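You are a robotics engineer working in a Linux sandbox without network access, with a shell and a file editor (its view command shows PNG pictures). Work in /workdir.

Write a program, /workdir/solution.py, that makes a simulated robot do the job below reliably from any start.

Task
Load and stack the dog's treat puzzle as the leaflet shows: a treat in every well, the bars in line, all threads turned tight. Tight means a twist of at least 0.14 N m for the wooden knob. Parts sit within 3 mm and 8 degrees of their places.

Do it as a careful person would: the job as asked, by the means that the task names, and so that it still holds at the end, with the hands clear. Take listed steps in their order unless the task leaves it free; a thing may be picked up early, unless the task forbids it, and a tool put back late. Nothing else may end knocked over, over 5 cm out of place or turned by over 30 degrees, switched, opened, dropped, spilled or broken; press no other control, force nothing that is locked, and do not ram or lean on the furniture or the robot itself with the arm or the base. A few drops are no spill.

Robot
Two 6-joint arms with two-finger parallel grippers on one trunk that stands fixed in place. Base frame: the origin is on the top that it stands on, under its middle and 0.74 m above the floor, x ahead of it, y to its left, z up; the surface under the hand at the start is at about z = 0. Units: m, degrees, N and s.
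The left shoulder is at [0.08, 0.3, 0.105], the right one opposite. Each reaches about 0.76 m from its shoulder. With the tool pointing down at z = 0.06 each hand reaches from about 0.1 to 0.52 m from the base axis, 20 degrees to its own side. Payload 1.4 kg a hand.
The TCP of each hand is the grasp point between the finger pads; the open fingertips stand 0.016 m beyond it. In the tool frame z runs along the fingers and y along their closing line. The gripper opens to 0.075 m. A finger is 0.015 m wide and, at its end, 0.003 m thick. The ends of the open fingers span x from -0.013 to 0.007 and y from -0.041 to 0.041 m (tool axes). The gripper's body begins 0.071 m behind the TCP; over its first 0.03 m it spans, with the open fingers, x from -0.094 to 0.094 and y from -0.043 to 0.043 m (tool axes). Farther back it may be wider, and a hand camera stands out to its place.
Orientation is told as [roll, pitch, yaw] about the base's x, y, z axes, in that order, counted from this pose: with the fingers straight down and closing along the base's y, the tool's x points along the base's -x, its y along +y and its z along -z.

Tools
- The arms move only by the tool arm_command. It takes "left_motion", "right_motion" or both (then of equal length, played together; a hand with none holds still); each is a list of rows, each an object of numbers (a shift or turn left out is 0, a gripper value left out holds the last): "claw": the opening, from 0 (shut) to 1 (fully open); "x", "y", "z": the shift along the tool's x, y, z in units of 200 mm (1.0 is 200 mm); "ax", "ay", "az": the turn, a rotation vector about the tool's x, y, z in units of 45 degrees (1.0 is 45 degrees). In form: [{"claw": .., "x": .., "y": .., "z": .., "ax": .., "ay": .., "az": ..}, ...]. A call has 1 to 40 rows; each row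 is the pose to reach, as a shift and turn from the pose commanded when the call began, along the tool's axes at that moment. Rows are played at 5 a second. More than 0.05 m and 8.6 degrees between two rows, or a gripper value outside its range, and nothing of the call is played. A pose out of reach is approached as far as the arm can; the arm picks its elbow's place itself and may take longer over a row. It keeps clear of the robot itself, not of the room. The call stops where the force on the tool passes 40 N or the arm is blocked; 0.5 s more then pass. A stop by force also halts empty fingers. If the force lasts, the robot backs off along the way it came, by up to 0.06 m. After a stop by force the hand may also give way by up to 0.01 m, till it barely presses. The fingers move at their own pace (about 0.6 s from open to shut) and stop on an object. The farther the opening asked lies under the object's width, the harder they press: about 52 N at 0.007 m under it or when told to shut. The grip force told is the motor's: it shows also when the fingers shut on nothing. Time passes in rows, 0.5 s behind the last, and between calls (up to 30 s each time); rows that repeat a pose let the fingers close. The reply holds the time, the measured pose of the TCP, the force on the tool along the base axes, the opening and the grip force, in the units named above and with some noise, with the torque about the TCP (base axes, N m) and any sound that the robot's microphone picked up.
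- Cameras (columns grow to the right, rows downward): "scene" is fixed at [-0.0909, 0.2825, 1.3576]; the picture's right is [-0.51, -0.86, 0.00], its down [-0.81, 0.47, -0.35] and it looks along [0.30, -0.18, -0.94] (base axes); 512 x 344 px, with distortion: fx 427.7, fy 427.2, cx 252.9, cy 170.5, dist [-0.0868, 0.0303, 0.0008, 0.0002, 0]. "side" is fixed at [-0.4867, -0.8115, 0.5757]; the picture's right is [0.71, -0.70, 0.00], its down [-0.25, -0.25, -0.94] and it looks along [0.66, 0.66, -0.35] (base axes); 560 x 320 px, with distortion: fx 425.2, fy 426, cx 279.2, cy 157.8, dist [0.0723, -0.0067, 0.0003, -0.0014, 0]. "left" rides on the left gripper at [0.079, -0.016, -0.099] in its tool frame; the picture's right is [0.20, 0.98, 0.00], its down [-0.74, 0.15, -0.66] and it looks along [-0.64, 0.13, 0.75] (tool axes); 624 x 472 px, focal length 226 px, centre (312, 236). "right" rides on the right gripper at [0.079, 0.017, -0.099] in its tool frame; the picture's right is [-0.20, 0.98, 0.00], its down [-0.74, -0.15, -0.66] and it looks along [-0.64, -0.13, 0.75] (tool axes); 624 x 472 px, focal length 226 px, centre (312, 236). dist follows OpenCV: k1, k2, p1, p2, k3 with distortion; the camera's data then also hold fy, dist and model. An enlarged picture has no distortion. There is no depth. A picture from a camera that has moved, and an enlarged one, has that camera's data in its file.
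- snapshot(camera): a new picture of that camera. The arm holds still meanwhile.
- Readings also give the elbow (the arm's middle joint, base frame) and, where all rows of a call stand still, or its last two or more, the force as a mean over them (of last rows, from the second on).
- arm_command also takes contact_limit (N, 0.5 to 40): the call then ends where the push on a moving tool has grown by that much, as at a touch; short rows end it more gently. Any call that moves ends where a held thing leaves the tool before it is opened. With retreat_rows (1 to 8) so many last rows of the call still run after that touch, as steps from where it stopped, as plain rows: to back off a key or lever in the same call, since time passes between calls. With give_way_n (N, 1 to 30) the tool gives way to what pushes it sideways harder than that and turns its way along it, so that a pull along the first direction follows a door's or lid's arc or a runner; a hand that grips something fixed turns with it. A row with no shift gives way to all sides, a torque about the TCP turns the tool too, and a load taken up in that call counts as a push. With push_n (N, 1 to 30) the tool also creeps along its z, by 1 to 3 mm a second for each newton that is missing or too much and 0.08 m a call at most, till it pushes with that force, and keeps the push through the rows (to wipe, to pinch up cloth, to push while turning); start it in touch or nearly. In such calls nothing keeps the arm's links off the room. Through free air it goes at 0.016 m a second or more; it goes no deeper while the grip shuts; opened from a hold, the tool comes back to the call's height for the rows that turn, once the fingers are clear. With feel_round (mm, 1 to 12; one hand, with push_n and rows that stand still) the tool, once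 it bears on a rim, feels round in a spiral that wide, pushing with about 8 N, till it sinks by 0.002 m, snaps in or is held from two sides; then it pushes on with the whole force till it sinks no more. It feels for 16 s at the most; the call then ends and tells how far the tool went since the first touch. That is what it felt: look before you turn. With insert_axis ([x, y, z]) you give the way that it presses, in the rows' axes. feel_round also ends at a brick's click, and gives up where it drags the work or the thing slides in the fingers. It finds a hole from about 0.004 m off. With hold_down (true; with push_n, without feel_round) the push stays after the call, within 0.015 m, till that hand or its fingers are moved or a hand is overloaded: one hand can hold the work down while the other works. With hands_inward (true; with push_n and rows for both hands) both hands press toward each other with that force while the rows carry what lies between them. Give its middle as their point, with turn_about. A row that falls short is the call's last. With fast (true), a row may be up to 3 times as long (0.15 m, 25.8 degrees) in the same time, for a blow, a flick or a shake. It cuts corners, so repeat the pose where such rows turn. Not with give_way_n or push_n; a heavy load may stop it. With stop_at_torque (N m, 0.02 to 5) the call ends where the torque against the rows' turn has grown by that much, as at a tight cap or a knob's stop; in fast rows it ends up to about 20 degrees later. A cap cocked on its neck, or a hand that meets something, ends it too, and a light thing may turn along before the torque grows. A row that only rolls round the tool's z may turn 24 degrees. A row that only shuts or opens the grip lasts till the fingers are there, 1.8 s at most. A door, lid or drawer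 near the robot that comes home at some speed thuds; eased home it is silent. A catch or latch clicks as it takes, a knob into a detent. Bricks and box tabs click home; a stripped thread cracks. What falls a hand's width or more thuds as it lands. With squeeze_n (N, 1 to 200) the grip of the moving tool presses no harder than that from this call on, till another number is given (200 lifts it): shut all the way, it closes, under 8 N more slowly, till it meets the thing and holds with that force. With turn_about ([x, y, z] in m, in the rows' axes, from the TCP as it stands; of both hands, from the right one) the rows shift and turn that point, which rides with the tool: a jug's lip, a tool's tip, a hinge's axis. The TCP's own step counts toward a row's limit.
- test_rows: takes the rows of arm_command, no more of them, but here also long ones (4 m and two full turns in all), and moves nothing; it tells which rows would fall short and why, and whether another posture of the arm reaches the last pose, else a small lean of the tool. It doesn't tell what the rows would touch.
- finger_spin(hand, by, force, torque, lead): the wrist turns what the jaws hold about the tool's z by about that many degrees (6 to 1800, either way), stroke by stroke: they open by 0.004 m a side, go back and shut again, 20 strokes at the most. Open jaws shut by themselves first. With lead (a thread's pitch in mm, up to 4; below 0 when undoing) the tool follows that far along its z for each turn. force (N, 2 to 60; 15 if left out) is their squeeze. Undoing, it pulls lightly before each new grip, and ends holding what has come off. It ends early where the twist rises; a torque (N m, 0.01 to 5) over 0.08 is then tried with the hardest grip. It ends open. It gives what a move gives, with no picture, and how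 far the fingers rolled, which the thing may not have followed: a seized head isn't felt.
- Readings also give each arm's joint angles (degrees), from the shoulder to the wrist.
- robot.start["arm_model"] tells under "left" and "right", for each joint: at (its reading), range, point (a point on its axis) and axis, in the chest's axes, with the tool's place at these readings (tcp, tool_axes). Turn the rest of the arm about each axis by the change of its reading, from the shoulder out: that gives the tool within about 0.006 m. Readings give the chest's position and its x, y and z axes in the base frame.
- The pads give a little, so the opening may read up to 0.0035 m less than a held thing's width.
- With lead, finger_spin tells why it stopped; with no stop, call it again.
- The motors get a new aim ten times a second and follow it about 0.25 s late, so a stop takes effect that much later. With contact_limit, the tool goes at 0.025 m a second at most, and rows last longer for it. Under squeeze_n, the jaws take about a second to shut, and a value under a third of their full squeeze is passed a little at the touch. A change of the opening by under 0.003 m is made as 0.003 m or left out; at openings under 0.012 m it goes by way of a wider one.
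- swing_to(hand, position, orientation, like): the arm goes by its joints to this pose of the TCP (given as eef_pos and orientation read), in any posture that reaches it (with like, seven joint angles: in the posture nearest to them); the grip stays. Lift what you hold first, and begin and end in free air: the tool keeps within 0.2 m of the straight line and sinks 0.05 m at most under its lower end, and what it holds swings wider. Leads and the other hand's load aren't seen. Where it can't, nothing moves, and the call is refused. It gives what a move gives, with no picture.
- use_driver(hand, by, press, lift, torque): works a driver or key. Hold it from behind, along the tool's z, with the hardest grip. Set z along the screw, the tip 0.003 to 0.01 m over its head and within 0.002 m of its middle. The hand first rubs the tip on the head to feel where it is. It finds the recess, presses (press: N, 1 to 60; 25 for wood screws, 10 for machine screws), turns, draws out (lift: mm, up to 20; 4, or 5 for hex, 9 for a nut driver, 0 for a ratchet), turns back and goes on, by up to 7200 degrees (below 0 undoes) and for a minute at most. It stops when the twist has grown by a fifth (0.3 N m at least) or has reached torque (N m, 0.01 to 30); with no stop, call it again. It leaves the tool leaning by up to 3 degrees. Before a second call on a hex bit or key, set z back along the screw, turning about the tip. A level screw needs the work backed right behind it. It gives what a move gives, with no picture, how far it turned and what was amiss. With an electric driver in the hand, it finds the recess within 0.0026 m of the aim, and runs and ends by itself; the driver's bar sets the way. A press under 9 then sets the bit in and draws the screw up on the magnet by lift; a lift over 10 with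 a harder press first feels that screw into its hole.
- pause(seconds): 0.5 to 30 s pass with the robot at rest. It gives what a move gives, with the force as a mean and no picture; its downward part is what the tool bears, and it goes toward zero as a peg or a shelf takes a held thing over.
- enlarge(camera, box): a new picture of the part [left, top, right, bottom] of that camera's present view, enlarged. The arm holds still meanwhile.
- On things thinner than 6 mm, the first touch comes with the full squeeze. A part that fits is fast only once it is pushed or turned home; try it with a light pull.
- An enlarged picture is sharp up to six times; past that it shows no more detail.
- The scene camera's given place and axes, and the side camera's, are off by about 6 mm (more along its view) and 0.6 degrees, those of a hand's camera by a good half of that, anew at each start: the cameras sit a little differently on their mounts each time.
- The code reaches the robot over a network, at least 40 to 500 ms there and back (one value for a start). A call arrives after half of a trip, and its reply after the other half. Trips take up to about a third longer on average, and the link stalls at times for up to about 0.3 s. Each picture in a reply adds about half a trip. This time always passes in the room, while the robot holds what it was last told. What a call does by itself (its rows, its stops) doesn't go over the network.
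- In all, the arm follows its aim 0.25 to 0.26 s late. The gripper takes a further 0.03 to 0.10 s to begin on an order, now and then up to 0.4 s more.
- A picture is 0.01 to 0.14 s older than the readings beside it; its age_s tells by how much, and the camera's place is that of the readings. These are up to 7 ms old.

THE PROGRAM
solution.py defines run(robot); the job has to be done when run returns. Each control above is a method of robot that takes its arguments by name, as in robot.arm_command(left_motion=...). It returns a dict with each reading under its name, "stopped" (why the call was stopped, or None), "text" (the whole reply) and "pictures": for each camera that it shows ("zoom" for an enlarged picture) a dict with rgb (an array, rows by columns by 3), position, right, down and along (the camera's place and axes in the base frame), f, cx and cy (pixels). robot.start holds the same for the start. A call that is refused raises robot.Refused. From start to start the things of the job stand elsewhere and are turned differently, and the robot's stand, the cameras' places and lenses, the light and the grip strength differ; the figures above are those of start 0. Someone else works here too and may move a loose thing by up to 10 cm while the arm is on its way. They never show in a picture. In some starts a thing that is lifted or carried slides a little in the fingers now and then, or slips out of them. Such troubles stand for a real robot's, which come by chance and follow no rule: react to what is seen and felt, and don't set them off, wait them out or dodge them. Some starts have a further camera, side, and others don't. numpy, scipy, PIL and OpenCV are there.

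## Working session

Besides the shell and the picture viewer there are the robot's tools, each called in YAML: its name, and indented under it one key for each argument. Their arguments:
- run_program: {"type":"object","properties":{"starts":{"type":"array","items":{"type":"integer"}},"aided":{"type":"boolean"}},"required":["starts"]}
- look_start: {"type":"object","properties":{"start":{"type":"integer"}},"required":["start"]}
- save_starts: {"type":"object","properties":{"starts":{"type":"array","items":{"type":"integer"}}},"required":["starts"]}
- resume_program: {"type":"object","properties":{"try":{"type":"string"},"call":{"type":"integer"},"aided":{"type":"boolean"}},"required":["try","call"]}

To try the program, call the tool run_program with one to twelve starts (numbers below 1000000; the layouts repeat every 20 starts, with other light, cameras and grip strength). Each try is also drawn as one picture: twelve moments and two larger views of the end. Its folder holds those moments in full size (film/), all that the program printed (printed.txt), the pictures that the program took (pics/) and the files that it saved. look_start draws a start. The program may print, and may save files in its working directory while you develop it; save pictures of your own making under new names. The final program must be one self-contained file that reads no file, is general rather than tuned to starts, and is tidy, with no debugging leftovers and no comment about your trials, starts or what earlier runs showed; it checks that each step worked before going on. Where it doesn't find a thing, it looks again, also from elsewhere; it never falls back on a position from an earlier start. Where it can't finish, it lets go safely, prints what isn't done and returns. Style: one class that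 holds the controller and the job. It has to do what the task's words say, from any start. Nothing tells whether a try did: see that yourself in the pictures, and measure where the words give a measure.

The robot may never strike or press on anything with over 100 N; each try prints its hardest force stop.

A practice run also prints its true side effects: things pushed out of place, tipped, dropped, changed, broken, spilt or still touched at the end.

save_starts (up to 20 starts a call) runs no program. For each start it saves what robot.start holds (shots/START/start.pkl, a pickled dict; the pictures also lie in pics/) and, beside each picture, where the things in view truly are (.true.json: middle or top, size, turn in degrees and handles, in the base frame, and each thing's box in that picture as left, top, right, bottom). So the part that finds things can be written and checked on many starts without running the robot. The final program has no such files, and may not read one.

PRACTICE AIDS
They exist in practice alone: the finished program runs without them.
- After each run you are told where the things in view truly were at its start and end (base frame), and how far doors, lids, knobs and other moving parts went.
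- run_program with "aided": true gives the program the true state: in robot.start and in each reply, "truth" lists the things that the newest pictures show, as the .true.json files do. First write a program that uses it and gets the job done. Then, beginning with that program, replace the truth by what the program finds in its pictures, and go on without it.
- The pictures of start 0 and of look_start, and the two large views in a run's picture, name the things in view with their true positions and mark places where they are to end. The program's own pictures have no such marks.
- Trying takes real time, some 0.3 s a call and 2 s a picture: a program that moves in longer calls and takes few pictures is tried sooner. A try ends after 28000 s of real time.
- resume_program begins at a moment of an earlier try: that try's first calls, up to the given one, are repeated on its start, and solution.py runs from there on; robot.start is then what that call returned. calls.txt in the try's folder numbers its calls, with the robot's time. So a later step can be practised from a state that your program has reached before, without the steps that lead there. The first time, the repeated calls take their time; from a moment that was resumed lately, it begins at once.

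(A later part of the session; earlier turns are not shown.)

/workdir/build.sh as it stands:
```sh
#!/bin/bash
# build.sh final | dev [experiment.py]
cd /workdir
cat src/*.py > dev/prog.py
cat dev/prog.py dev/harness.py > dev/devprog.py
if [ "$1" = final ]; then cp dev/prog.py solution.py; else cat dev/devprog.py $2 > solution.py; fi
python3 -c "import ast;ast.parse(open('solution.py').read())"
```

```bash
cd /workdir && cat src/50_plan.py; cat src/70_job.py src/99_run.py
```

```text
    # ---- Planning ----

    def seat_pose(self, seat):
        return self.pose(seat.support) @ frame([seat.along, 0, seat.height])

    def misfit(self, name, goal):
        """How far a thing is from a pose: sideways, in height, and in degrees of turn."""
        offset = inverse(goal) @ self.pose(name)
        turned = np.abs(heading(offset @ self.form(name).symmetries)).min()
        return np.linalg.norm(offset[:2, 3]), offset[2, 3], np.degrees(turned)

    def in_seat(self, name, seat):
        sideways, height, _ = self.misfit(name, self.seat_pose(seat))
        return sideways < 0.007 and height < (0.011 if name == "knob" else 0.003) and lean(self.pose(name)) < 0.15

    @staticmethod
    def drop_of(seat):
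        """From how high above its seat a part is lowered."""
        return WELL_DEPTH + 0.01 if seat.along else POST_TOP + 0.006 - seat.height

    def nearer_hand(self, pose):
        return min(HANDS, key=lambda hand: self.stretch(hand, pose))

    def reach(self, hand, poses, rise):
        """Rates tool poses and the way down to them: below 0 they can't be taken, at 1 they leave room to spare."""
        room = np.min([self.joint_room(hand, self.joints_for(hand, up(h) @ poses)) for h in (0, rise)], axis=0)
        return np.minimum(np.minimum((room - 1.5) / 5, (0.58 - self.stretch(hand, poses)) / 0.15), 1)

    def space(self, poses, opening, rise, name):
        """Rates in the same way the room that the open hand has beside the thing that it goes for."""
        way = up(np.linspace(0, rise, 5)) @ poses[..., None, :, :]
        return np.minimum((self.clearance(way, self.hand_points(opening), [name]).min(axis=-1) - 0.0005) / 0.003, 1)

    def holds(self, name, pose, drop=None):
        """Rates every way to take a thing at a pose or, given a drop, to set it down there."""
        kind, holds = SORTS[name][0], []
        rise = drop or HOVER[kind]
        for grip in GRIPS[kind][:1 if drop else None]:
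            grasps = (self.form(name).symmetries @ turn("z", np.radians(grip.turn)) @ frame([grip.shift, 0, grip.tip])
                      @ turn("y", -np.radians(grip.tilts))[:, None] @ DOWN @ frame(-FINGERTIP))
            # Nothing else may get between the fingers.
            between = FINGERTIP - [0, 0, 0.002] + np.outer(np.linspace(-1, 1, 25), [0, grip.width / 2 + 0.0005, 0])
            plays = [(0.0025, 0.0025)] if drop else grip.plays
            grasps = np.array([grasps @ frame([0, (one - other) / 2, 0]) for one, other in plays])
            spaces = []
            for play, tools in zip(plays, pose @ grasps):
                gap = between * [1, 1 + sum(play) / grip.width, 1]
                blocked = 0 if drop else self.clearance(tools, gap, [name]) < -0.001
                spaces.append(np.minimum(self.space(tools, grip.width + sum(play), rise, name) - blocked,
                                         1 if drop else np.interp(min(play), (0.0005, 0.004, 0.0075), (0, 0.9, 1))))
            for hand in HANDS:
                eases = np.minimum(spaces, self.reach(hand, pose @ grasps[0], rise)) + 0.05 * (np.array(spaces) - 1)
                eases -= 0.02 * np.abs(self.joints_for(hand, pose @ grasps[0])[..., 5])
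                for i, tilt in enumerate(grip.tilts):
                    play, side = np.unravel_index(eases[:, i].argmax(), eases[:, i].shape)
                    key = (name, hand, grip, tilt)
                    holds.append(Hold(eases[play, i, side] - 0.02 * i - 0.2 * self.attempts[key],
                                      key, hand, grasps[play, i, side], grip.width + sum(plays[play])))
        return holds

    def choose_hold(self, name, seat):
        """The best way to get a part to its seat: a rating, the hold to take it with, and perhaps one to change to."""
        settings = self.holds(name, self.seat_pose(seat), self.drop_of(seat))
        second = max(settings, key=lambda hold: hold.ease)
        plans = []
        takings = self.holds(name, self.pose(name))
        for hold, setting in zip(takings, settings):
            plans.append((min(hold.ease, setting.ease) + 0.05 * (hold.ease + setting.ease), hold, None))
        for hold in takings:
            plans.append((min(hold.ease, second.ease, 0.45) - 0.25 + 0.05 * (hold.ease + second.ease), hold, second))
        return max(plans, key=lambda plan: plan[0])

    def free_spot(self, name, holds):
        """A pose on the table or in a tray, clear of everything, that suits each of the holds."""
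        form, cell = self.form(name), 0.005
        grid = np.stack(np.meshgrid(*(np.arange(*span, cell) for span in WORKSPACE), [0.009], indexing="ij"), -1)[:, :, 0]
        free = self.distance_to(self.present([name]), grid) > 0.003
        room = cell * distance_transform_edt(np.pad(free & (grid[..., 0] < self.leaflet_foot), 1))[1:-1, 1:-1]
        places = grid[::4, ::4][(room[::4, ::4] > 0.04) & (np.abs(grid[::4, ::4, 1]) < 0.35)]
        places[:, 2] = self.ground(places, name)
        turns = turn("z", np.radians(np.arange(0, 360 / len(form.symmetries), 20)))
        poses = (frame(places)[:, None] @ turns).reshape(-1, 4, 4)
        cells = np.rint((apply(poses, footprint(form))[..., :2] - WORKSPACE[:, 0]) / cell).astype(int)
        room = room[tuple(np.clip(cells, 0, np.array(room.shape) - 1).T)].min(axis=0)
        ratings = np.minimum((room - 0.015) / 0.025, 1)
        for hold in holds:
            tools = poses[:, None] @ form.symmetries @ hold.grasp
            eases = np.minimum(self.reach(hold.hand, tools, 0.04), ratings[:, None])
            likely = eases >= 0.6 * eases.max()
            eases[likely] = np.minimum(eases[likely], self.clearance(
                up(0.01) @ tools[likely], self.hand_points(hold.opening)[::3], [name]) / 0.012)
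            ratings = eases.max(axis=1)
        return poses[np.argmax(ratings - 0.5 * np.linalg.norm(poses[:, :3, 3] - self.pose(name)[:3, 3], axis=1))]

    def beside(self, hand, pose):
        """Joint angles a little to the side of a pose, from where the camera sees past the held part."""
        step = np.sign(self.mounts[hand][1, 3]) * (self.opening(hand) + 0.003) * pose[:3, 1]
        poses = frame(turn("z", np.radians([0, 180, 45, -45, 135, -135]))[:, :3, :3] @ step) @ pose
        joints = self.joints_for(hand, poses)
        clear = self.clearance(poses, self.hand_points(self.opening(hand)), [self.held_by(hand)])
        return joints[np.argmax(np.minimum(np.minimum(self.joint_room(hand, joints) / 2, clear / 0.005), 1))]

    def vantage(self, hand, point, distances):
        """Joint angles from which the hand's camera looks down on a point as steeply as it can."""
        offset = point - self.arms[hand].foot
        leans = np.radians(np.arange(0, 45, 5))[:, None, None]
        rays = np.sin(leans + 0.45) * [-1, 0, 0] + np.cos(leans + 0.45) * [0, 0, 1]
        poses = (frame(point, [0, 0, np.arctan2(offset[1], offset[0])])
                 @ frame(rays * np.array(distances)[:, None], leans * [0, -1, 0])
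                 @ DOWN @ frame(-self.mounts[hand][:3, 3])).reshape(-1, 4, 4)
        joints = self.joints_for(hand, poses)
        clear = self.clearance(poses, self.hand_points(FULL_OPENING))
        return joints[np.argmax(np.minimum(np.minimum(self.joint_room(hand, joints) / 4, clear / 0.02), 1))]

    # ---- The job ----

    def calibrate(self):
        """Finds where each hand and its camera truly are, from the fingers and from things seen in the survey."""
        if "base" in self.missing:
            raise Trouble("the base can't be found")
        for hand in HANDS:
            names = [name for name in self.present() if name in (*BARS, "treat tray")
                     and self.nearer_hand(self.pose(name)) == hand]
            found = self.look_from_above(hand, ["base"], 0.05)
            self.measure(self.view(hand, apply(self.pose(hand), self.visible_edges(None, hand)[:, 0]), 0.01), hand)
            if not found or names and not self.look_from_above(hand, names, 0.03):
                self.forget_all()
                raise Trouble(f"the {hand} hand's camera doesn't see what the scene camera saw")
        self.calibrated = True

    def true_up(self, hand, name, seat):
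        """Checks a part in its seat, and sets it again while it is off."""
        for tolerated in (0.66, 0.8):
            if self.inspect(hand, name, seat) < tolerated:
                return
            hand = self.straighten(name, seat) if name in BARS else self.bring(name, seat)
        if self.inspect(hand, name, seat) > 0.9:
            raise Trouble(f"the {name} doesn't sit right")

    def fill(self, seat):
        """Gets a fitting part into a seat; one that already lies at the seat comes first."""
        names = [name for name in self.present(self.seated.values()) if name.startswith(seat.part)]
        if not names or "base" in self.missing:
            raise Trouble(f"the {'base' if names else seat.part} can't be found")
        names = [name for name in names if self.misfit(name, self.seat_pose(seat))[0] < 0.04] or names
        name = max(names, key=lambda name: self.choose_hold(name, seat)[0])
        if self.in_seat(name, seat):
            self.believe(name, self.pose(name), [1, 1, 0.3], [0.3, 0.3, 3], seat.support)
            hand = self.nearer_hand(self.pose(name))
        else:
            hand = self.bring(name, seat)
        self.true_up(hand, name, seat)
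        self.seated[seat] = name
        for lower, bar in self.seated.items():
            if bar == seat.support and self.misfit(bar, self.seat_pose(lower))[2] > 0.66 * ALLOWED_TURN:
                self.true_up(hand, bar, lower)

    def let_go(self):
        """Puts back what a hand still holds, and notes what has slipped out."""
        for hand, arm in self.arms.items():
            name = self.held_by(hand)
            if name and self.gripping(hand):
                self.put_down(hand, arm.source)
            elif name:
                self.believe(name, self.pose(name), [1, 1, 1], [1, 1, 1])
                self.missing.add(name)
                self.set_grip(hand, self.opening(hand) + 0.01)
            if self.clearance(self.pose(hand), self.hand_points(self.opening(hand))) < 0.012:
                self.straight(hand, up(0.03) @ self.pose(hand))

    def work(self):
        self.let_go()
        self.survey()
        if not self.calibrated:
            self.calibrate()
        for seat in SEATS:
            if seat not in self.seated:
                self.fill(seat)
        self.screw_down()

    def run(self):
        setbacks = Counter()
        while not self.tight and setbacks[len(self.seated)] < 6:
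            try:
                self.work()
            except (Trouble, self.robot.Refused) as trouble:
                print(f"Setback: {trouble}")
                setbacks[len(self.seated)] += 1
        with suppress(Trouble, self.robot.Refused):
            self.let_go()
        for hand in HANDS:
            with suppress(Trouble, self.robot.Refused):
                self.park(hand)
        undone = [f"placing a {seat.part}" for seat in SEATS if seat not in self.seated]
        print("The puzzle is loaded and tight." if self.tight else f"Not done: {', '.join(undone + ['tightening'])}.")

def run(robot):
    TreatPuzzleJob(robot).run()
```

```bash
cd /workdir && cat src/60_actions.py
```

```text
    # ---- Handling things ----

    def use(self, hand):
        """Gets the other arm out of the way."""
        self.park(HANDS[hand == "left"])

    def hover(self, hand, point, distances):
        self.use(hand)
        self.travel(hand, self.vantage(hand, point, distances), FULL_OPENING)

    def look_from_above(self, hand, names, margin=0.012):
        """Takes the hand's camera over the first of the things; returns those that it recognises."""
        self.hover(hand, self.pose(names[0])[:3, 3], FAR_VIEW if names[0] in LARGE else NEAR_VIEW)
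        return self.look(hand, names, margin)

    def lose(self, name):
        self.missing.add(name)
        raise Trouble(f"the {name} isn't where it should be")

    def move(self, hand, pose, speed=0.06):
        if not self.straight(hand, pose, speed):
            raise Trouble(f"the {hand} arm was stopped ({self.reply['stopped']})")

    def gripping(self, hand):
        """Whether the fingers are closed on the thing that they should hold."""
        return self.opening(hand) > GRIPS[SORTS[self.held_by(hand)][0]][0].width * 0.55

    def check_grip(self, hand):
        if not self.gripping(hand):
            raise Trouble(f"the {self.held_by(hand)} isn't in the fingers")

    def approach(self, name, hold):
        """Brings the open hand over a thing and measures it there; tells whether the hold still suits."""
        hand, height = hold.hand, HOVER[SORTS[name][0]]
        self.use(hand)
        expected = self.pose(name) @ hold.grasp
        space = self.space(expected, hold.opening, height, name)
        self.travel(hand, self.joints_for(hand, up(height) @ expected), hold.opening)
        self.doubt(name, [2, 2, 0], [0, 0, 3])
        beside = apply(up(0.03) @ self.pose(name), footprint(self.form(name)))
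        trays = [tray for tray in self.present() if "tray" in tray and self.distance_to([tray], beside).min() < 0.027]
        if name not in self.look(hand, [name], 0.02, also=trays) and not self.look_from_above(hand, [name], 0.02):
            self.lose(name)
        target = self.pose(name) @ hold.grasp
        offset = inverse(self.pose(hand)) @ up(height) @ target
        return (np.linalg.norm(offset[:3, 3]) < 0.01 and abs(heading(offset)) < 0.2
                and self.space(target, hold.opening, height, name) > space - 0.2)

    def take(self, name, hold):
        """Lowers the open hand around a thing and grips it."""
        hand, kind = hold.hand, SORTS[name][0]
        target = self.pose(name) @ hold.grasp
        above = up(HOVER[kind] - 0.01) @ target
        if np.linalg.norm((self.pose(hand) - above)[:3, 3]) > 0.025 or self.opening(hand) > hold.opening + 0.004:
            self.travel(hand, self.joints_for(hand, up(0.01) @ above), hold.opening)
        self.move(hand, above)
        self.settle(hand, above, 0.0015)
        self.move(hand, target, 0.035)
        self.settle(hand, target, 0.0012)
        if np.linalg.norm((self.pose(hand) - target)[:3, 3]) > 0.004:
            raise Trouble(f"the fingers don't get down around the {name}")
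        closing, offset = self.pose(hand)[:3, 1], (self.pose(hand) - self.pose(name))[:3, 3]
        self.arms[hand].source = source = self.pose(name) @ turn("z", heading(hold.grasp @ DOWN) * (name == "knob"))
        self.believe(name, frame(closing * (offset @ closing)) @ source, [1, 0.4, 0.7], [2, 2, 1.5], hand)
        self.set_grip(hand, 0, squeeze_n=SQUEEZE[kind])
        self.check_grip(hand)

    def pick(self, name, seat):
        """Takes a part up for its seat; returns the hold and the one to change to, if any."""
        for _ in range(3):
            rating, hold, second = self.choose_hold(name, seat)
            if rating < -1.5:
                raise Trouble(f"no hold suits the {name}")
            self.attempts[hold.key] += 0.5
            if self.approach(name, hold):
                break
        self.attempts[hold.key] += 0.5
        self.take(name, hold)
        self.move(hold.hand, up(0.025) @ self.pose(hold.hand))
        self.check_grip(hold.hand)
        return hold, second

    def carrying(self, hand, goal):
        """The tool's pose that puts the held thing at a goal."""
        return goal @ inverse(self.pose(self.held_by(hand))) @ self.pose(hand)

    def easiest_side(self, hand, goal, drop):
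        """The symmetry by which the held thing is best turned at a goal."""
        name = self.held_by(hand)
        sides = self.form(name).symmetries
        tools = self.carrying(hand, goal @ sides)
        eases = np.minimum(self.reach(hand, tools, drop), self.space(tools, self.opening(hand), drop, name) + 0.3)
        return sides[np.argmax(eases - 0.02 * np.abs(self.joints_for(hand, tools)[:, 5]))]

    def sink(self, hand, goal, tries=1):
        """Lowers the held thing to a goal, aiming a little differently each time it catches; tells if it got there."""
        height = 0
        for count in range(tries):
            aim = self.carrying(hand, goal @ turn("z", 2.4 * count) @ frame([0.0005 * np.sqrt(count), 0, 0])
                                @ turn("z", -2.4 * count))
            if count:
                self.move(hand, up(height + 0.004) @ aim)
                self.settle(hand, up(height + 0.004) @ aim, 0.0008)
            self.straight(hand, up(-0.0025) @ aim, 0.02, touching=True)
            self.check_grip(hand)
            height = self.misfit(self.held_by(hand), goal)[1]
            if height < 0.003:
                return True
        return False

    def release(self, hand, goal, support, rise):
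        """Lets go of a thing that has come down at a goal, and draws the hand up."""
        name = self.held_by(hand)
        offset = inverse(goal) @ self.pose(name)
        self.set_grip(hand, max(self.opening(hand) + (0.006 if "treat" in name else 0.016), 0.023))
        resting = goal @ frame(offset[:3, 3] * [1, 1, 0], [0, 0, heading(offset)])
        self.believe(name, resting, [1, 1, 0.3], [0.3, 0.3, 3], support)
        self.arms[hand].load[:] = 0
        self.move(hand, up(rise) @ self.pose(hand))

    def put_down(self, hand, goal):
        """Sets the held thing down in the open."""
        if self.misfit(self.held_by(hand), goal)[0] > 0.008:
            self.travel(hand, self.joints_for(hand, self.carrying(hand, up(0.025) @ goal)))
            self.settle(hand, self.carrying(hand, up(0.023) @ goal), 0.0015)
        self.sink(hand, goal)
        self.release(hand, goal, None, 0.03)

    def sight_in(self, hand):
        """Measures how the part sits in the fingers and where the puzzle stands under it."""
        name = self.held_by(hand)
        self.check_grip(hand)
        self.doubt(name, [1, 0.1, 1], [0.5, 2, 0.5])
        if not self.look(hand, [name]):
            self.doubt(name, [5, 0.3, 3], [1, 10, 1])
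            if not self.look(hand, [name], 0.02):
                raise Trouble(f"the {name} has shifted in the fingers")
        self.doubt("base", [0.5, 0.5, 0], [0, 0, 0.3])
        stack = [other for other in self.seated.values() if other in LARGE]
        if not self.look(hand, ["base"] + stack[-1:]):
            raise Trouble("the puzzle isn't where it was")

    def touch_down(self, hand, goal, drop):
        """Stands the held knob on the cover beside the post, which tells exactly how deep it sits in the fingers."""
        spots = frame(np.outer([0.035, -0.035], self.pose("base")[:3, 0])) @ goal
        spot = max(spots, key=lambda spot: self.reach(hand, self.carrying(hand, spot), drop))
        self.move(hand, self.carrying(hand, up(drop) @ spot))
        self.sink(hand, up(-0.004) @ spot)
        states = self.nudged(self.state)
        heights = (inverse(self.pose("base", states)) @ self.pose("knob", states))[:, 2, 3]
        self.observe((heights[None, :-1] - heights[-1]) / NUDGE, [SEATS[-1].height - heights[-1]], 0.0002)
        self.move(hand, self.carrying(hand, up(drop) @ spot))

    def insert(self, hand, goal, seat):
        """Lowers the held part past a well's rim, or past the post's tip and shoulder; tells if it went in."""
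        if seat.along:
            down = self.sink(hand, up(0.0065) @ goal)
            for _ in range(3 * down):
                self.settle(hand, self.carrying(hand, up(0.003) @ goal), 0.0008)
                down = self.sink(hand, goal)
                if self.misfit(self.held_by(hand), goal)[0] < 0.0011:
                    break
            return down
        if seat.part == "knob":
            return self.sink(hand, up(THREAD_LENGTH) @ goal, 6)
        past_tip, past_shoulder = up(POST_TOP - seat.height - np.array([0.005, 0.018])) @ goal
        return self.sink(hand, past_tip, 2) and self.sink(hand, past_shoulder, 4) and self.sink(hand, goal)

    def place(self, hand, seat):
        """Carries the held part over its seat, measures both there, and lowers it."""
        name, drop = self.held_by(hand), self.drop_of(seat)
        side = self.easiest_side(hand, self.seat_pose(seat), drop)

        def goal(height):
            return up(height) @ self.seat_pose(seat) @ side

        for _ in range(3):
            self.travel(hand, self.beside(hand, self.carrying(hand, goal(drop + 0.004))))
            self.sight_in(hand)
            if name == "knob":
                self.touch_down(hand, goal(0), drop)
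            self.move(hand, self.carrying(hand, goal(drop)))
            self.settle(hand, self.carrying(hand, goal(drop - 0.001)))
            if self.insert(hand, goal(0), seat):
                self.attempts.clear()
                self.release(hand, goal(THREAD_LENGTH if name == "knob" else 0), seat.support, drop)
                return
            self.move(hand, self.carrying(hand, goal(drop + 0.004)), 0.03)
        raise Trouble(f"the {name} doesn't go down into its place")

    def bring(self, name, seat):
        """Takes a part to its seat, setting it down on the way if the hold has to change; returns the last hand."""
        hold, second = self.pick(name, seat)
        for _ in range(2):
            if second:
                spot = self.free_spot(name, [hold, second])
                self.put_down(hold.hand, spot @ self.easiest_side(hold.hand, spot, 0.03))
                hold, second = self.pick(name, seat)
        self.place(hold.hand, seat)
        return hold.hand

    def straighten(self, name, seat):
        """Turns a bar on the post into line; returns the hand."""
        hold = max(self.holds(name, self.pose(name), HOVER["bar"]), key=lambda hold: hold.ease)._replace(opening=0.072)
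        self.approach(name, hold)
        self.take(name, hold)
        goals = self.seat_pose(seat) @ self.form(name).symmetries
        goal = goals[np.abs(heading(inverse(goals) @ self.pose(name))).argmin()]
        self.sink(hold.hand, goal)
        self.release(hold.hand, goal, seat.support, 0.03)
        return hold.hand

    def inspect(self, hand, name, seat):
        """Looks at a part in its seat; returns the share of the allowed misfit that it takes up."""
        names = [name, seat.support]
        if name not in self.look_from_above(hand, names):
            self.doubt(name, [2.5, 2.5, 0], [0, 0, 15])
            if name not in self.look(hand, names):
                self.lose(name)
        if not self.in_seat(name, seat):
            raise Trouble(f"the {name} isn't in its place")
        sideways, _, turned = self.misfit(name, self.seat_pose(seat))
        return 0 if name == "knob" else max(sideways / ALLOWED_SHIFT, turned / ALLOWED_TURN)

    def knob_hold(self):
        """The hand and the most nearly upright tool pose with which the wrist can spin the knob."""
        centre, options = self.seat_pose(SEATS[-1])[:3, 3] + [0, 0, 0.026], []
        for hand in HANDS:
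            offset = centre - self.arms[hand].foot
            tilts = np.arange(-20, 21.0)
            poses = frame(centre, [0, 0, np.arctan2(offset[1], offset[0])]) @ turn("y", -np.radians(tilts)) @ DOWN
            joints = self.joints_for(hand, poses[:, None] @ turn("z", np.linspace(-1, 1, 9) * HALF_STROKE))
            ratings = np.minimum(self.joint_room(hand, joints).min(axis=1) - 1.5, 0) * 5 - np.abs(tilts)
            options.append((ratings.max() - self.stretch(hand, poses[0]), hand, poses[ratings.argmax()]))
        return max(options, key=lambda option: option[0])[1:]

    def roll(self, hand, pose, first, last, **options):
        """Rolls the tool about its own axis; a rising angle turns the knob clockwise."""
        waypoints = self.joints_for(hand, pose @ turn("z", np.linspace(first, last, 20)))
        return self.follow(hand, self.eased(hand, waypoints, 0.1), **options)

    def twist(self, hand):
        """The torque against the tool's roll."""
        return -np.dot(self.reply[hand + "_torque"], self.forward(hand, self.arms[hand].joints)[:3, 2])

    def tighten(self, hand, pose):
        """Turns the knob in small steps with a firm grip; returns the twist that it took, less the wrist's friction."""
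        self.roll(hand, pose, -0.6, -0.5)
        idle, twist = max(self.twist(hand), 0), 0
        self.set_grip(hand, 0, squeeze_n=SQUEEZE["knob"])
        for angle in -0.5 + np.radians(np.arange(3, 55, 3)):
            self.follow(hand, self.joints_for(hand, pose @ turn("z", [angle] * 3)), touching=True)
            twist = max(twist, self.twist(hand) - idle)
            if twist > FINAL_TWIST:
                break
        self.set_grip(hand, 0.05)
        return twist

    def screw_down(self):
        """Spins the knob down stroke by stroke and turns it tight."""
        hand, pose = self.knob_hold()

        def roll_to(angle):
            if not self.roll(hand, pose, heading(inverse(pose) @ self.pose(hand)), angle):
                raise Trouble(f"the {hand} hand was stopped at the knob")

        self.doubt("base", [1, 1, 0], [0, 0, 1])
        if "knob" not in self.look_from_above(hand, ["knob", "base"]):
            raise Trouble("the puzzle isn't where it was")
        hand, pose = self.knob_hold()
        arm = self.arms[hand]
        above = np.clip(self.joints_for(hand, up(0.04) @ pose), arm.limits[0] + 0.03, arm.limits[1] - 0.03)
        self.use(hand)
        self.travel(hand, above, 0.055)
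        self.follow(hand, self.eased(hand, np.array([above, self.joints_for(hand, pose)]), 0.04))
        self.settle(hand, pose)
        twist = 0
        for _ in range(20):
            roll_to(-HALF_STROKE)
            self.set_grip(hand, 0, squeeze_n=12)
            if self.opening(hand) < 0.028:
                break
            free = self.roll(hand, up(-0.003) @ pose, -HALF_STROKE, HALF_STROKE, touching=True, stop_at_torque=0.15)
            self.set_grip(hand, 0.05)
            if not free:
                roll_to(-0.6)
                twist = self.tighten(hand, pose)
                if twist > LEAST_TWIST:
                    break
        self.set_grip(hand, 0.055)
        roll_to(0)
        self.follow(hand, self.eased(hand, np.array([arm.joints, above]), 0.04))
        self.believe("knob", up(THREAD_LENGTH / 2) @ self.seat_pose(SEATS[-1]), [0.3, 0.3, 4], [0.5, 0.5, 1], "base")
        if "knob" not in self.look_from_above(hand, ["knob", "base"]):
            del self.seated[SEATS[-1]]
            self.lose("knob")
        if twist < LEAST_TWIST or self.misfit("knob", self.seat_pose(SEATS[-1]))[1] > THREAD_LENGTH / 2:
            raise Trouble("the knob doesn't screw down")
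        self.tight = True
```

```bash
cd /workdir && ./build.sh dev && cat dev/harness.py && cat L A dev/acc.py
```

```text
# ======== development harness ========
import pickle, time, os, traceback, copy
np.set_printoptions(suppress=True, linewidth=220, precision=1)
class Tap:
    def __init__(s, robot):
        s.r = robot; s.start = robot.start; s.Refused = robot.Refused; s.n = 0; s.truth = robot.start.get('truth')
        s.f = open('replies.pkl', 'wb'); s.dump('start', {}, robot.start)
    def dump(s, name, kw, r):
        r = dict(r); r['pictures'] = {c: dict(p, rgb=cv2.imencode('.png', p['rgb'])[1]) for c, p in r.get('pictures', {}).items()}
        pickle.dump((name, kw, r), s.f); s.f.flush()
    def __getattr__(s, name):
        def call(**kw):
            s.n += 1
            r = getattr(s.r, name)(**kw); s.dump(name, kw, r)
            if r.get('pictures') and r.get('truth'): s.truth = r['truth']
            extra = {k: v for k, v in r.items() if not k.startswith(('left_', 'right_', 'chest', 'time_s', 'text', 'pictures', 'truth', 'taken', 'stops so far')) and 'joints allow' not in k and v and name != 'enlarge'}
            if extra: LOG('   !!', s.n, name, extra)
            return r
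        return call
_log = []; _ims = {}
def LOG(*a):
    if not _log: _log.append(open('log.txt', 'w', buffering=1))
    _log[0].write(' '.join(map(str, a)) + '\n')
def PS(T): return '%s %s' % (T[:3, 3] * 1e3, np.degrees([lean(T), heading(T)]))
class Dev(TreatPuzzleJob):
    save_fits = True
    def follow(s, hand, path, opening=None, touching=False, **o):
        ok = super().follow(hand, path, opening, touching, **o)
        G, T = s.tool_at(hand, path[-1]), s.pose(hand)
        LOG('  mv', s.robot.n, hand[0], len(path), 'T' if touching else '', G[:3, 3] * 1e3, 'err', (T - G)[:3, 3] * 1e3, np.degrees(rotvec_of(T @ inverse(G))), 'F', s.reply[hand + '_force'], 'op', s.opening(hand))
        return ok
    def set_grip(s, hand, opening, **o):
        super().set_grip(hand, opening, **o); LOG('  grip', s.robot.n, hand[0], round(opening, 4), '->', s.opening(hand), s.reply[hand + '_grip_force'])
    def view(s, camera, points, margin):
        v = super().view(camera, points, margin); v.n = s.robot.n; return v
    def truth_of(s, n):
        P = s.pose(n); c = [t for t in s.robot.truth or [] if all(w in t['name'].split() for w in n.split() if not w.isdigit())]
        if not c or s.things[n].parent in HANDS and 0: return ''
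        t = min(c, key=lambda t: np.linalg.norm(t['centre'] - P[:3, 3])); mid = apply(P, np.array([0, 0, t['size'][2] / 2]))[0]
        return 'vs truth %s yaw %.1f tilt %s' % ((mid - t['centre']) * 1e3, wrap(np.degrees(heading(P)) - t['yaw'], 180), t['tilt'])
    def fit(s, view, n):
        if s.save_fits: s.checkpoint('f%03d' % s.robot.n, (view, n))
        share, state, cov = super().fit(view, n)
        old = s.state; C = view.camera
        if _ims.get('v') is not view: _ims['v'] = view; _ims['im'] = (255 * (np.clip(view.rgb[..., ::-1], 0, 255) / 255) ** .8).astype(np.uint8).copy()
        im = _ims['im']
        A = inverse(s.camera_pose(C)) @ s.pose(n); s.state = state; B = inverse(s.camera_pose(C)) @ s.pose(n)
        E = s.visible_edges(view, n)
        LOG('  see', s.robot.n, C[0], n, len(E), 'q=%.2f' % share, PS(s.pose(n)), 'moved', s.camera_pose(C)[:3, :3] @ (B - A)[:3, 3] * 1e3, '' if n in HANDS else s.truth_of(n))
        for u in s.pixels(view, apply(B, E[:, 0])): cv2.circle(im, tuple(int(v) for v in u * 16), 10, (255, 255, 0) if share > .5 else (255, 0, 255), -1, cv2.LINE_AA, 4)
        s.state = old
        cv2.putText(im, str(s.robot.n), (5, 25), 0, .9, (255, 255, 255), 2)
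        os.makedirs('fits', exist_ok=True); cv2.imwrite('fits/%03d.jpg' % s.robot.n, im)
        return share, state, cov
    def fill(s, seat):
        s.checkpoint('s%d' % SEATS.index(seat)); super().fill(seat)
    def choose_hold(s, name, *a):
        t = time.time(); r = super().choose_hold(name, *a); LOG('  plan', name, '%.2f' % r[0], *['%s ease %.2f turn %d/%g tilt %d op %.3f' % (h.hand, h.ease, h.key[2].turn, h.key[2].shift, h.key[3], h.opening) for h in r[1:] if h], '%.1fs' % (time.time() - t)); return r
    def enter(s, name, g):
        r = super().enter(name, g); LOG('  enter', name, g.view.camera, '%.2f' % g.score, r and PS(s.pose(name)) + s.truth_of(name)); return r
    def true_up(s, hand, name, seat):
        super().true_up(hand, name, seat); LOG('= seated', name, np.array(s.misfit(name, s.seat_pose(seat))) * [1e3, 1e3, 1], '@', s.robot.n)
    def observe(s, slopes, misses, noise):
        if len(slopes) == 1: b = s.pose('knob'); super().observe(slopes, misses, noise); LOG('= touch %.1f' % (misses[0] * 1e3), (s.pose('knob') - b)[:3, 3] * 1e3)
        else: super().observe(slopes, misses, noise)
    def sink(s, hand, goal, tries=1):
        n = s.robot.n; r = super().sink(hand, goal, tries)
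        if s.robot.n - n > 1 or not r or tries > 5: LOG('= sink', s.held_by(hand), r, s.robot.n - n, 'calls', np.array(s.misfit(s.held_by(hand), goal))[:2] * 1e3, '@', s.robot.n)
        return r
    def tighten(s, *a):
        r = super().tighten(*a); LOG('= twist %.2f' % r, 'tilt %.0f' % (180 - np.degrees(lean(a[1]))), a[0]); return r
    def screw_down(s):
        s.checkpoint('screw'); super().screw_down(); LOG('= knob', np.array(s.misfit('knob', s.seat_pose(SEATS[-1])))[:2] * 1e3)
    def work(s):
        s.checkpoint('w')
        try: super().work()
        except Exception as e: LOG('= TROUBLE', e, '@', s.robot.n, [f.name for f in traceback.extract_tb(e.__traceback__) if f.name != 'f'][3:]); raise
    def checkpoint(s, tag, extra=None):
        os.makedirs('ck', exist_ok=True); f = 'ck/%s.pkl' % tag
        while os.path.exists(f): f = f[:-4] + 'b.pkl'
        if extra: v = copy.copy(extra[0]); v.logs = None; v.rgb = cv2.imencode('.png', np.clip(np.rint(v.rgb), 0, 255).astype(np.uint8))[1]; extra = (v, extra[1])
        else: LOG('== checkpoint', tag, 'call', s.robot.n)
        d = {k: v for k, v in s.__dict__.items() if k != 'robot'}; d['seated'] = {tuple(k): v for k, v in s.seated.items()}; d['attempts'] = Counter(); d['reply'] = {k: v for k, v in s.reply.items() if k != 'pictures'}
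        pickle.dump((d, s.robot.n, extra), open(f, 'wb'))
    @classmethod
    def restore(cls, robot, folder, tag):
        s = cls.__new__(cls); d, n, extra = pickle.load(open('%s/ck/%s.pkl' % (folder, tag), 'rb')); s.__dict__.update(d); s.robot = robot; robot.n = n; s.seated = {Seat(*k): v for k, v in s.seated.items()}
        s.origin = getattr(s, 'origin', None) or ('/workdir/runs/010_start8' if '012_' in folder else os.path.abspath(folder))
        robot.start = pickle.load(open(s.origin + '/replies.pkl', 'rb'))[2]
        for p in robot.start['pictures'].values(): p['rgb'] = cv2.imdecode(p['rgb'], 1)
        if extra: extra[0].rgb = cv2.imdecode(extra[0].rgb, 1).astype(np.float32)
        return (s, *extra) if extra else s
def _traced(name):
    def f(s, *a, **k):
        LOG('>', name, *[x for x in a if isinstance(x, (str, int))], '@', s.robot.n, 't', s.reply['time_s'])
        return getattr(TreatPuzzleJob, name)(s, *a, **k)
    return f
for _n in ('survey', 'pick', 'place', 'take', 'straighten', 'inspect', 'put_down', 'let_go', 'calibrate', 'free_spot', 'approach'):
    if hasattr(TreatPuzzleJob, _n): setattr(Dev, _n, _traced(_n))
def run(robot):
    j = Dev(Tap(robot))
    try: j.run()
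    except Exception: LOG(traceback.format_exc()); print('EXC', traceback.format_exc()[-300:])
    j.checkpoint('end')
    if robot.start.get('truth'): j.robot.snapshot(camera='scene')
#!/bin/bash
# L folder pattern [from] [to]
d=/workdir/runs/${1/_/_start}; [ -d $d ] || d=$(ls -d /workdir/runs/$1* | head -1)
grep -E "${2:-.}" $d/log.txt | sed 's/  */ /g; s/\[ /[/g' | cut -c1-${W:-150} | sed -n "${3:-1},${4:-70}p"
#!/bin/bash
# A run from to : log lines between calls
d=/workdir/runs/${1/_/_start}
awk -v a=$2 -v b=$3 '{ if ($1=="mv"||$1=="see"||$1=="grip"||$1=="!!") n=$2; if (n>=a && n<=b) print }' $d/log.txt | sed 's/  */ /g; s/\[ /[/g' | cut -c1-${W:-135}
import sys,pickle,numpy as np,glob
def last_truth(folder):
    f=open(folder+'/replies.pkl','rb'); seen={}; base=None
    while True:
        try: n,kw,r=pickle.load(f)
        except EOFError: break
        if not r.get('pictures'): continue
        T=r.get('truth') or []
        for t in T:
            if 'base' in t['name']: base=t
        for t in T:
            if base and any(w in t['name'] for w in ('dog treat','treat bar','cover','knob')) and 'tray' not in t['name']:
                d=np.array(t['centre'][:2])-base['centre'][:2]; a=np.radians(base['yaw']); d=np.array([[np.cos(a),np.sin(a)],[-np.sin(a),np.cos(a)]])@d
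                s=int(np.sign(d[0])) if 'dog' in t['name'] else 0; d[0]-=s*.068
                if np.linalg.norm(d)<.01: seen[(t['name'].split()[0],s)]=(d*1e3,(t['yaw']-base['yaw']+90)%180-90,t['centre'][2])
    return seen
for folder in sys.argv[1:]:
    print(folder[5:],' '.join('%s(%.1f,%.1f|%.0f)'%(k[0][:2],*d,y*(k[0]!='wooden')) for k,(d,y,z) in last_truth(folder).items()))
```

run_program:
  starts: [16,17,39,30,60,66,73,84]
  aided: true

```text
start 16: the program ran to its end; ended at 946 s after 381 calls; force stops 0; side effects: none; picture: runs/025_start16/film.png
truly, at the start (base frame, m): treat puzzle base middle [0.27, 0.055, 0.049], turned 21.0 degrees; beige dog treat middle [0.291, -0.211, 0.011], turned 164.0 degrees; beige dog treat middle [0.276, -0.299, 0.011], turned -93.0 degrees; blue treat bar middle [0.28, 0.33, 0.015], turned -90.0 degrees; brown dog treat middle [0.193, -0.158, 0.011], turned 87.0 degrees; brown dog treat middle [0.271, -0.107, 0.007], turned 122.0 degrees; yellow treat bar middle [0.365, 0.33, 0.015], turned -90.0 degrees; green dog treat middle [0.248, -0.179, 0.011], turned -95.0 degrees; green dog treat middle [0.335, -0.347, 0.007], turned -68.0 degrees; red cover bar middle [0.195, 0.33, 0.011], turned -90.0 degrees; wooden knob middle [0.352, -0.225, 0.02], turned 90.0 degrees; puzzle parts tray middle [0.28, 0.33, 0.007], turned -90.0 degrees; dog treat tray middle [0.27, -0.225, 0.007], turned -90.0 degrees; leaflet middle [0.533, 0.043, 0.133], turned -90.0 degrees
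truly, at the end (base frame, m): treat puzzle base middle [0.27, 0.055, 0.049], turned 21.0 degrees; beige dog treat middle [0.334, 0.08, 0.018], turned -159.0 degrees; beige dog treat middle [0.207, 0.032, 0.018], turned -159.0 degrees; blue treat bar middle [0.269, 0.055, 0.039], turned -160.0 degrees; brown dog treat middle [0.206, 0.031, 0.04], turned 20.0 degrees; brown dog treat middle [0.332, 0.079, 0.04], turned -161.0 degrees; yellow treat bar middle [0.271, 0.054, 0.061], turned -159.0 degrees; green dog treat middle [0.335, 0.079, 0.062], turned -158.0 degrees; green dog treat middle [0.207, 0.031, 0.062], turned 23.0 degrees; red cover bar middle [0.271, 0.055, 0.079], turned 21.0 degrees; wooden knob middle [0.27, 0.055, 0.103], turned 118.0 degrees; puzzle parts tray middle [0.28, 0.33, 0.007], turned -90.0 degrees; dog treat tray middle [0.27, -0.227, 0.007], turned -90.0 degrees
Setback: the left arm was stopped (stopped in row 6 (left hand): the held thing left the tool; the commanded pose is now the measured one)
The puzzle is loaded and tight.

start 17: the program ran to its end; ended at 769 s after 316 calls; force stops 0; side effects: none; picture: runs/025_start17/film.png
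truly, at the start (base frame, m): treat puzzle base middle [0.28, -0.028, 0.049], turned 167.0 degrees; beige dog treat middle [0.245, -0.223, 0.011], turned 86.0 degrees; beige dog treat middle [0.309, -0.271, 0.011], turned 137.0 degrees; blue treat bar middle [0.33, 0.28, 0.015], turned -90.0 degrees; brown dog treat middle [0.36, -0.319, 0.011], turned -129.0 degrees; brown dog treat middle [0.242, -0.392, 0.007], turned 21.0 degrees; yellow treat bar middle [0.415, 0.28, 0.015], turned -90.0 degrees; green dog treat middle [0.248, -0.305, 0.011], turned 173.0 degrees; green dog treat middle [0.308, -0.321, 0.011], turned 35.0 degrees; red cover bar middle [0.245, 0.28, 0.011], turned -90.0 degrees; wooden knob middle [0.406, -0.259, 0.02], turned 94.0 degrees; puzzle parts tray middle [0.33, 0.28, 0.007], turned -90.0 degrees; dog treat tray middle [0.325, -0.265, 0.007], turned -86.0 degrees; leaflet middle [0.584, 0.093, 0.133], turned -88.0 degrees
truly, at the end (base frame, m): treat puzzle base middle [0.28, -0.028, 0.049], turned 167.0 degrees; beige dog treat middle [0.347, -0.043, 0.018], turned -12.0 degrees; beige dog treat middle [0.214, -0.012, 0.018], turned 167.0 degrees; blue treat bar middle [0.279, -0.027, 0.039], turned -13.0 degrees; brown dog treat middle [0.213, -0.012, 0.04], turned 168.0 degrees; brown dog treat middle [0.345, -0.041, 0.04], turned -13.0 degrees; yellow treat bar middle [0.279, -0.027, 0.061], turned -13.0 degrees; green dog treat middle [0.346, -0.041, 0.062], turned 167.0 degrees; green dog treat middle [0.213, -0.013, 0.062], turned -12.0 degrees; red cover bar middle [0.279, -0.027, 0.079], turned -13.0 degrees; wooden knob middle [0.28, -0.028, 0.103], turned 120.0 degrees; dog treat tray middle [0.325, -0.265, 0.007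], turned -86.0 degrees; puzzle parts tray middle [0.33, 0.28, 0.007], turned -90.0 degrees
The puzzle is loaded and tight.

start 39: the program ran to its end; ended at 836 s after 327 calls; force stops 0; side effects: none; picture: runs/025_start39/film.png
truly, at the start (base frame, m): treat puzzle base middle [0.318, -0.024, 0.049], turned 7.0 degrees; beige dog treat middle [0.374, -0.395, 0.007], turned -77.0 degrees; beige dog treat middle [0.275, -0.298, 0.011], turned 3.0 degrees; blue treat bar middle [0.38, 0.28, 0.015], turned -90.0 degrees; brown dog treat middle [0.333, -0.235, 0.011], turned -119.0 degrees; brown dog treat middle [0.35, -0.289, 0.011], turned -82.0 degrees; yellow treat bar middle [0.465, 0.28, 0.015], turned -90.0 degrees; green dog treat middle [0.442, -0.2, 0.011], turned 69.0 degrees; green dog treat middle [0.289, -0.156, 0.007], turned -18.0 degrees; red cover bar middle [0.295, 0.28, 0.011], turned -90.0 degrees; wooden knob middle [0.452, -0.275, 0.02], turned 90.0 degrees; puzzle parts tray middle [0.38, 0.28, 0.007], turned -90.0 degrees; dog treat tray middle [0.37, -0.275, 0.007], turned -90.0 degrees; leaflet middle [0.63, -0.01, 0.133], turned -90.0 degrees; cooling tray middle [0.595, -0.43, -0.188], turned -90.0 degrees
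truly, at the end (base frame, m): treat puzzle base middle [0.269, -0.001, 0.049], turned 5.0 degrees; beige dog treat middle [0.335, 0.005, 0.018], turned 6.0 degrees; beige dog treat middle [0.201, -0.007, 0.018], turned 5.0 degrees; blue treat bar middle [0.269, -0.001, 0.039], turned 5.0 degrees; brown dog treat middle [0.2, -0.007, 0.04], turned -172.0 degrees; brown dog treat middle [0.335, 0.006, 0.04], turned 6.0 degrees; yellow treat bar middle [0.268, -0.001, 0.061], turned 5.0 degrees; green dog treat middle [0.2, -0.008, 0.062], turned 7.0 degrees; green dog treat middle [0.335, 0.005, 0.062], turned 8.0 degrees; red cover bar middle [0.268, -0.001, 0.079], turned 5.0 degrees; wooden knob middle [0.269, -0.001, 0.103], turned -140.0 degrees; puzzle parts tray middle [0.38, 0.28, 0.007], turned -90.0 degrees; dog treat tray middle [0.37, -0.275, 0.007], turned -90.0 degrees
Setback: the left hand's camera doesn't see what the scene camera saw
Setback: the left arm was stopped on its way (stopped in row 5 (left hand): the held thing left the tool; the commanded pose is now the measured one)
The puzzle is loaded and tight.

start 30: the program ran to its end; ended at 1167 s after 440 calls; force stops 0; side effects: none; picture: runs/025_start30/film.png
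truly, at the start (base frame, m): treat puzzle base middle [0.358, 0.088, 0.049], turned -91.0 degrees; beige dog treat middle [0.262, -0.061, 0.007], turned 18.0 degrees; beige dog treat middle [0.234, -0.186, 0.011], turned 163.0 degrees; blue treat bar middle [0.33, 0.38, 0.015], turned -90.0 degrees; brown dog treat middle [0.251, -0.144, 0.011], turned 12.0 degrees; brown dog treat middle [0.383, -0.297, 0.007], turned 98.0 degrees; yellow treat bar middle [0.415, 0.38, 0.015], turned -90.0 degrees; green dog treat middle [0.306, -0.197, 0.011], turned 179.0 degrees; green dog treat middle [0.344, -0.126, 0.011], turned 30.0 degrees; red cover bar middle [0.245, 0.38, 0.011], turned -90.0 degrees; wooden knob middle [0.402, -0.175, 0.02], turned 90.0 degrees; puzzle parts tray middle [0.33, 0.38, 0.007], turned -90.0 degrees; dog treat tray middle [0.32, -0.175, 0.007], turned -90.0 degrees; leaflet middle [0.586, 0.101, 0.133], turned -88.0 degrees
truly, at the end (base frame, m): treat puzzle base middle [0.358, 0.088, 0.049], turned -91.0 degrees; beige dog treat middle [0.356, 0.019, 0.018], turned 88.0 degrees; beige dog treat middle [0.358, 0.155, 0.018], turned 90.0 degrees; blue treat bar middle [0.357, 0.087, 0.039], turned 89.0 degrees; brown dog treat middle [0.356, 0.021, 0.04], turned 90.0 degrees; yellow treat bar middle [0.357, 0.088, 0.061], turned 89.0 degrees; green dog treat middle [0.359, 0.156, 0.062], turned 89.0 degrees; green dog treat middle [0.357, 0.022, 0.062], turned 90.0 degrees; red cover bar middle [0.357, 0.088, 0.079], turned 89.0 degrees; wooden knob middle [0.358, 0.088, 0.103], turned 131.0 degrees; puzzle parts tray middle [0.33, 0.38, 0.007], turned -90.0 degrees
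Setback: the brown treat 1 doesn't go down into its place
Setback: the brown treat 2 doesn't go down into its place
The puzzle is loaded and tight.

start 60: the program ran to its end; ended at 1008 s after 417 calls; force stops 1, the hardest at 40 N; side effects: none; picture: runs/025_start60/film.png
truly, at the start (base frame, m): treat puzzle base middle [0.418, 0.101, 0.049], turned 71.0 degrees; beige dog treat middle [0.438, -0.123, 0.011], turned 59.0 degrees; beige dog treat middle [0.284, -0.226, 0.011], turned 173.0 degrees; blue treat bar middle [0.38, 0.38, 0.015], turned -90.0 degrees; brown dog treat middle [0.342, -0.178, 0.011], turned -154.0 degrees; brown dog treat middle [0.303, -0.294, 0.007], turned 94.0 degrees; yellow treat bar middle [0.465, 0.38, 0.015], turned -90.0 degrees; green dog treat middle [0.348, -0.129, 0.011], turned -95.0 degrees; green dog treat middle [0.37, -0.26, 0.011], turned 173.0 degrees; red cover bar middle [0.295, 0.38, 0.011], turned -90.0 degrees; wooden knob middle [0.452, -0.175, 0.02], turned 90.0 degrees; puzzle parts tray middle [0.38, 0.38, 0.007], turned -90.0 degrees; dog treat tray middle [0.37, -0.175, 0.007], turned -90.0 degrees; leaflet middle [0.642, 0.096, 0.133], turned -90.0 degrees; perch tray middle [0.3, 0.52, -0.188], turned -90.0 degrees; ice pop stand middle [0.595, 0.53, -0.171], turned -90.0 degrees
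truly, at the end (base frame, m): treat puzzle base middle [0.418, 0.101, 0.049], turned 71.0 degrees; beige dog treat middle [0.396, 0.037, 0.018], turned 71.0 degrees; beige dog treat middle [0.44, 0.164, 0.018], turned -110.0 degrees; blue treat bar middle [0.418, 0.102, 0.039], turned 71.0 degrees; yellow treat bar middle [0.418, 0.1, 0.061], turned -109.0 degrees; green dog treat middle [0.395, 0.035, 0.062], turned 70.0 degrees; red cover bar middle [0.418, 0.102, 0.079], turned -109.0 degrees; wooden knob middle [0.418, 0.101, 0.103], turned 102.0 degrees; puzzle parts tray middle [0.38, 0.38, 0.007], turned -90.0 degrees
Setback: the puzzle isn't where it was
Setback: the puzzle isn't where it was
The puzzle is loaded and tight.

start 66: the program ran to its end; ended at 816 s after 310 calls; force stops 0; side effects: none; picture: runs/025_start66/film.png
truly, at the start (base frame, m): treat puzzle base middle [0.336, 0.035, 0.049], turned -28.0 degrees; beige dog treat middle [0.415, -0.277, 0.011], turned 44.0 degrees; beige dog treat middle [0.397, -0.339, 0.007], turned -8.0 degrees; blue treat bar middle [0.38, 0.33, 0.015], turned -90.0 degrees; brown dog treat middle [0.296, -0.175, 0.011], turned -86.0 degrees; brown dog treat middle [0.331, -0.245, 0.011], turned -164.0 degrees; yellow treat bar middle [0.465, 0.33, 0.015], turned -90.0 degrees; green dog treat middle [0.35, -0.146, 0.011], turned 108.0 degrees; green dog treat middle [0.303, -0.309, 0.011], turned -178.0 degrees; red cover bar middle [0.295, 0.33, 0.011], turned -90.0 degrees; wooden knob middle [0.452, -0.225, 0.02], turned 90.0 degrees; puzzle parts tray middle [0.38, 0.33, 0.007], turned -90.0 degrees; dog treat tray middle [0.37, -0.225, 0.007], turned -90.0 degrees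; leaflet middle [0.63, -0.041, 0.133], turned -90.0 degrees
truly, at the end (base frame, m): treat puzzle base middle [0.336, 0.035, 0.049], turned -28.0 degrees; beige dog treat middle [0.278, 0.066, 0.018], turned -26.0 degrees; beige dog treat middle [0.396, 0.004, 0.018], turned 152.0 degrees; blue treat bar middle [0.336, 0.034, 0.039], turned 153.0 degrees; brown dog treat middle [0.277, 0.067, 0.04], turned 153.0 degrees; brown dog treat middle [0.396, 0.004, 0.04], turned 153.0 degrees; yellow treat bar middle [0.337, 0.035, 0.061], turned 152.0 degrees; green dog treat middle [0.397, 0.004, 0.062], turned -28.0 degrees; green dog treat middle [0.277, 0.067, 0.062], turned -28.0 degrees; red cover bar middle [0.337, 0.034, 0.079], turned 152.0 degrees; wooden knob middle [0.336, 0.035, 0.103], turned 139.0 degrees; puzzle parts tray middle [0.38, 0.33, 0.007], turned -90.0 degrees
The puzzle is loaded and tight.

start 73: the program ran to its end; ended at 890 s after 312 calls; force stops 0; side effects: none; picture: runs/025_start73/film.png
truly, at the start (base frame, m): treat puzzle base middle [0.403, -0.006, 0.049], turned -106.0 degrees; beige dog treat middle [0.41, -0.205, 0.011], turned -64.0 degrees; beige dog treat middle [0.296, -0.321, 0.011], turned -95.0 degrees; blue treat bar middle [0.38, 0.28, 0.015], turned -90.0 degrees; brown dog treat middle [0.275, -0.228, 0.011], turned 126.0 degrees; brown dog treat middle [0.348, -0.325, 0.011], turned -86.0 degrees; yellow treat bar middle [0.465, 0.28, 0.015], turned -90.0 degrees; green dog treat middle [0.348, -0.229, 0.011], turned -95.0 degrees; green dog treat middle [0.424, -0.351, 0.011], turned 14.0 degrees; red cover bar middle [0.295, 0.28, 0.011], turned -90.0 degrees; wooden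 knob middle [0.452, -0.275, 0.02], turned 90.0 degrees; puzzle parts tray middle [0.38, 0.28, 0.007], turned -90.0 degrees; dog treat tray middle [0.37, -0.275, 0.007], turned -90.0 degrees; leaflet middle [0.623, -0.086, 0.133], turned -91.0 degrees
truly, at the end (base frame, m): treat puzzle base middle [0.403, -0.006, 0.049], turned -106.0 degrees; beige dog treat middle [0.422, 0.061, 0.018], turned 74.0 degrees; beige dog treat middle [0.385, -0.071, 0.018], turned -106.0 degrees; blue treat bar middle [0.403, -0.006, 0.039], turned -106.0 degrees; brown dog treat middle [0.384, -0.071, 0.04], turned -106.0 degrees; brown dog treat middle [0.422, 0.059, 0.04], turned 74.0 degrees; yellow treat bar middle [0.404, -0.006, 0.061], turned -106.0 degrees; green dog treat middle [0.421, 0.059, 0.062], turned -105.0 degrees; green dog treat middle [0.385, -0.072, 0.062], turned 75.0 degrees; red cover bar middle [0.403, -0.005, 0.079], turned -106.0 degrees; wooden knob middle [0.403, -0.006, 0.103], turned 145.0 degrees; dog treat tray middle [0.37, -0.275, 0.007], turned -90.0 degrees
The puzzle is loaded and tight.

start 84: the program ran to its end; ended at 851 s after 306 calls; force stops 0; side effects: none; picture: runs/025_start84/film.png
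truly, at the start (base frame, m): treat puzzle base middle [0.335, 0.091, 0.049], turned 174.0 degrees; beige dog treat middle [0.307, -0.148, 0.011], turned -143.0 degrees; beige dog treat middle [0.226, -0.2, 0.011], turned -63.0 degrees; blue treat bar middle [0.33, 0.33, 0.015], turned -90.0 degrees; brown dog treat middle [0.349, -0.289, 0.011], turned 53.0 degrees; brown dog treat middle [0.334, -0.214, 0.011], turned 34.0 degrees; yellow treat bar middle [0.415, 0.33, 0.015], turned -90.0 degrees; green dog treat middle [0.279, -0.116, 0.011], turned -173.0 degrees; green dog treat middle [0.232, -0.344, 0.007], turned -8.0 degrees; red cover bar middle [0.245, 0.33, 0.011], turned -90.0 degrees; wooden knob middle [0.4, -0.222, 0.02], turned 78.0 degrees; puzzle parts tray middle [0.33, 0.33, 0.007], turned -90.0 degrees; dog treat tray middle [0.32, -0.205, 0.007], turned -102.0 degrees; leaflet middle [0.587, 0.039, 0.133], turned -92.0 degrees; cooling tray middle [0.545, -0.38, -0.188], turned -90.0 degrees; lemon bar middle [0.545, -0.425, -0.179], turned -92.0 degrees
truly, at the end (base frame, m): treat puzzle base middle [0.335, 0.091, 0.049], turned 174.0 degrees; beige dog treat middle [0.267, 0.098, 0.018], turned 173.0 degrees; beige dog treat middle [0.402, 0.084, 0.018], turned -6.0 degrees; blue treat bar middle [0.335, 0.091, 0.039], turned 174.0 degrees; brown dog treat middle [0.267, 0.099, 0.04], turned -5.0 degrees; brown dog treat middle [0.401, 0.085, 0.04], turned -6.0 degrees; yellow treat bar middle [0.334, 0.09, 0.061], turned 174.0 degrees; green dog treat middle [0.4, 0.083, 0.062], turned 174.0 degrees; green dog treat middle [0.266, 0.098, 0.062], turned -7.0 degrees; red cover bar middle [0.334, 0.091, 0.079], turned 173.0 degrees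; wooden knob middle [0.335, 0.091, 0.103], turned 102.0 degrees; puzzle parts tray middle [0.33, 0.33, 0.007], turned -90.0 degrees; dog treat tray middle [0.32, -0.205, 0.007], turned -102.0 degrees
Setback: the beige treat 2 isn't where it should be
The puzzle is loaded and tight.
```

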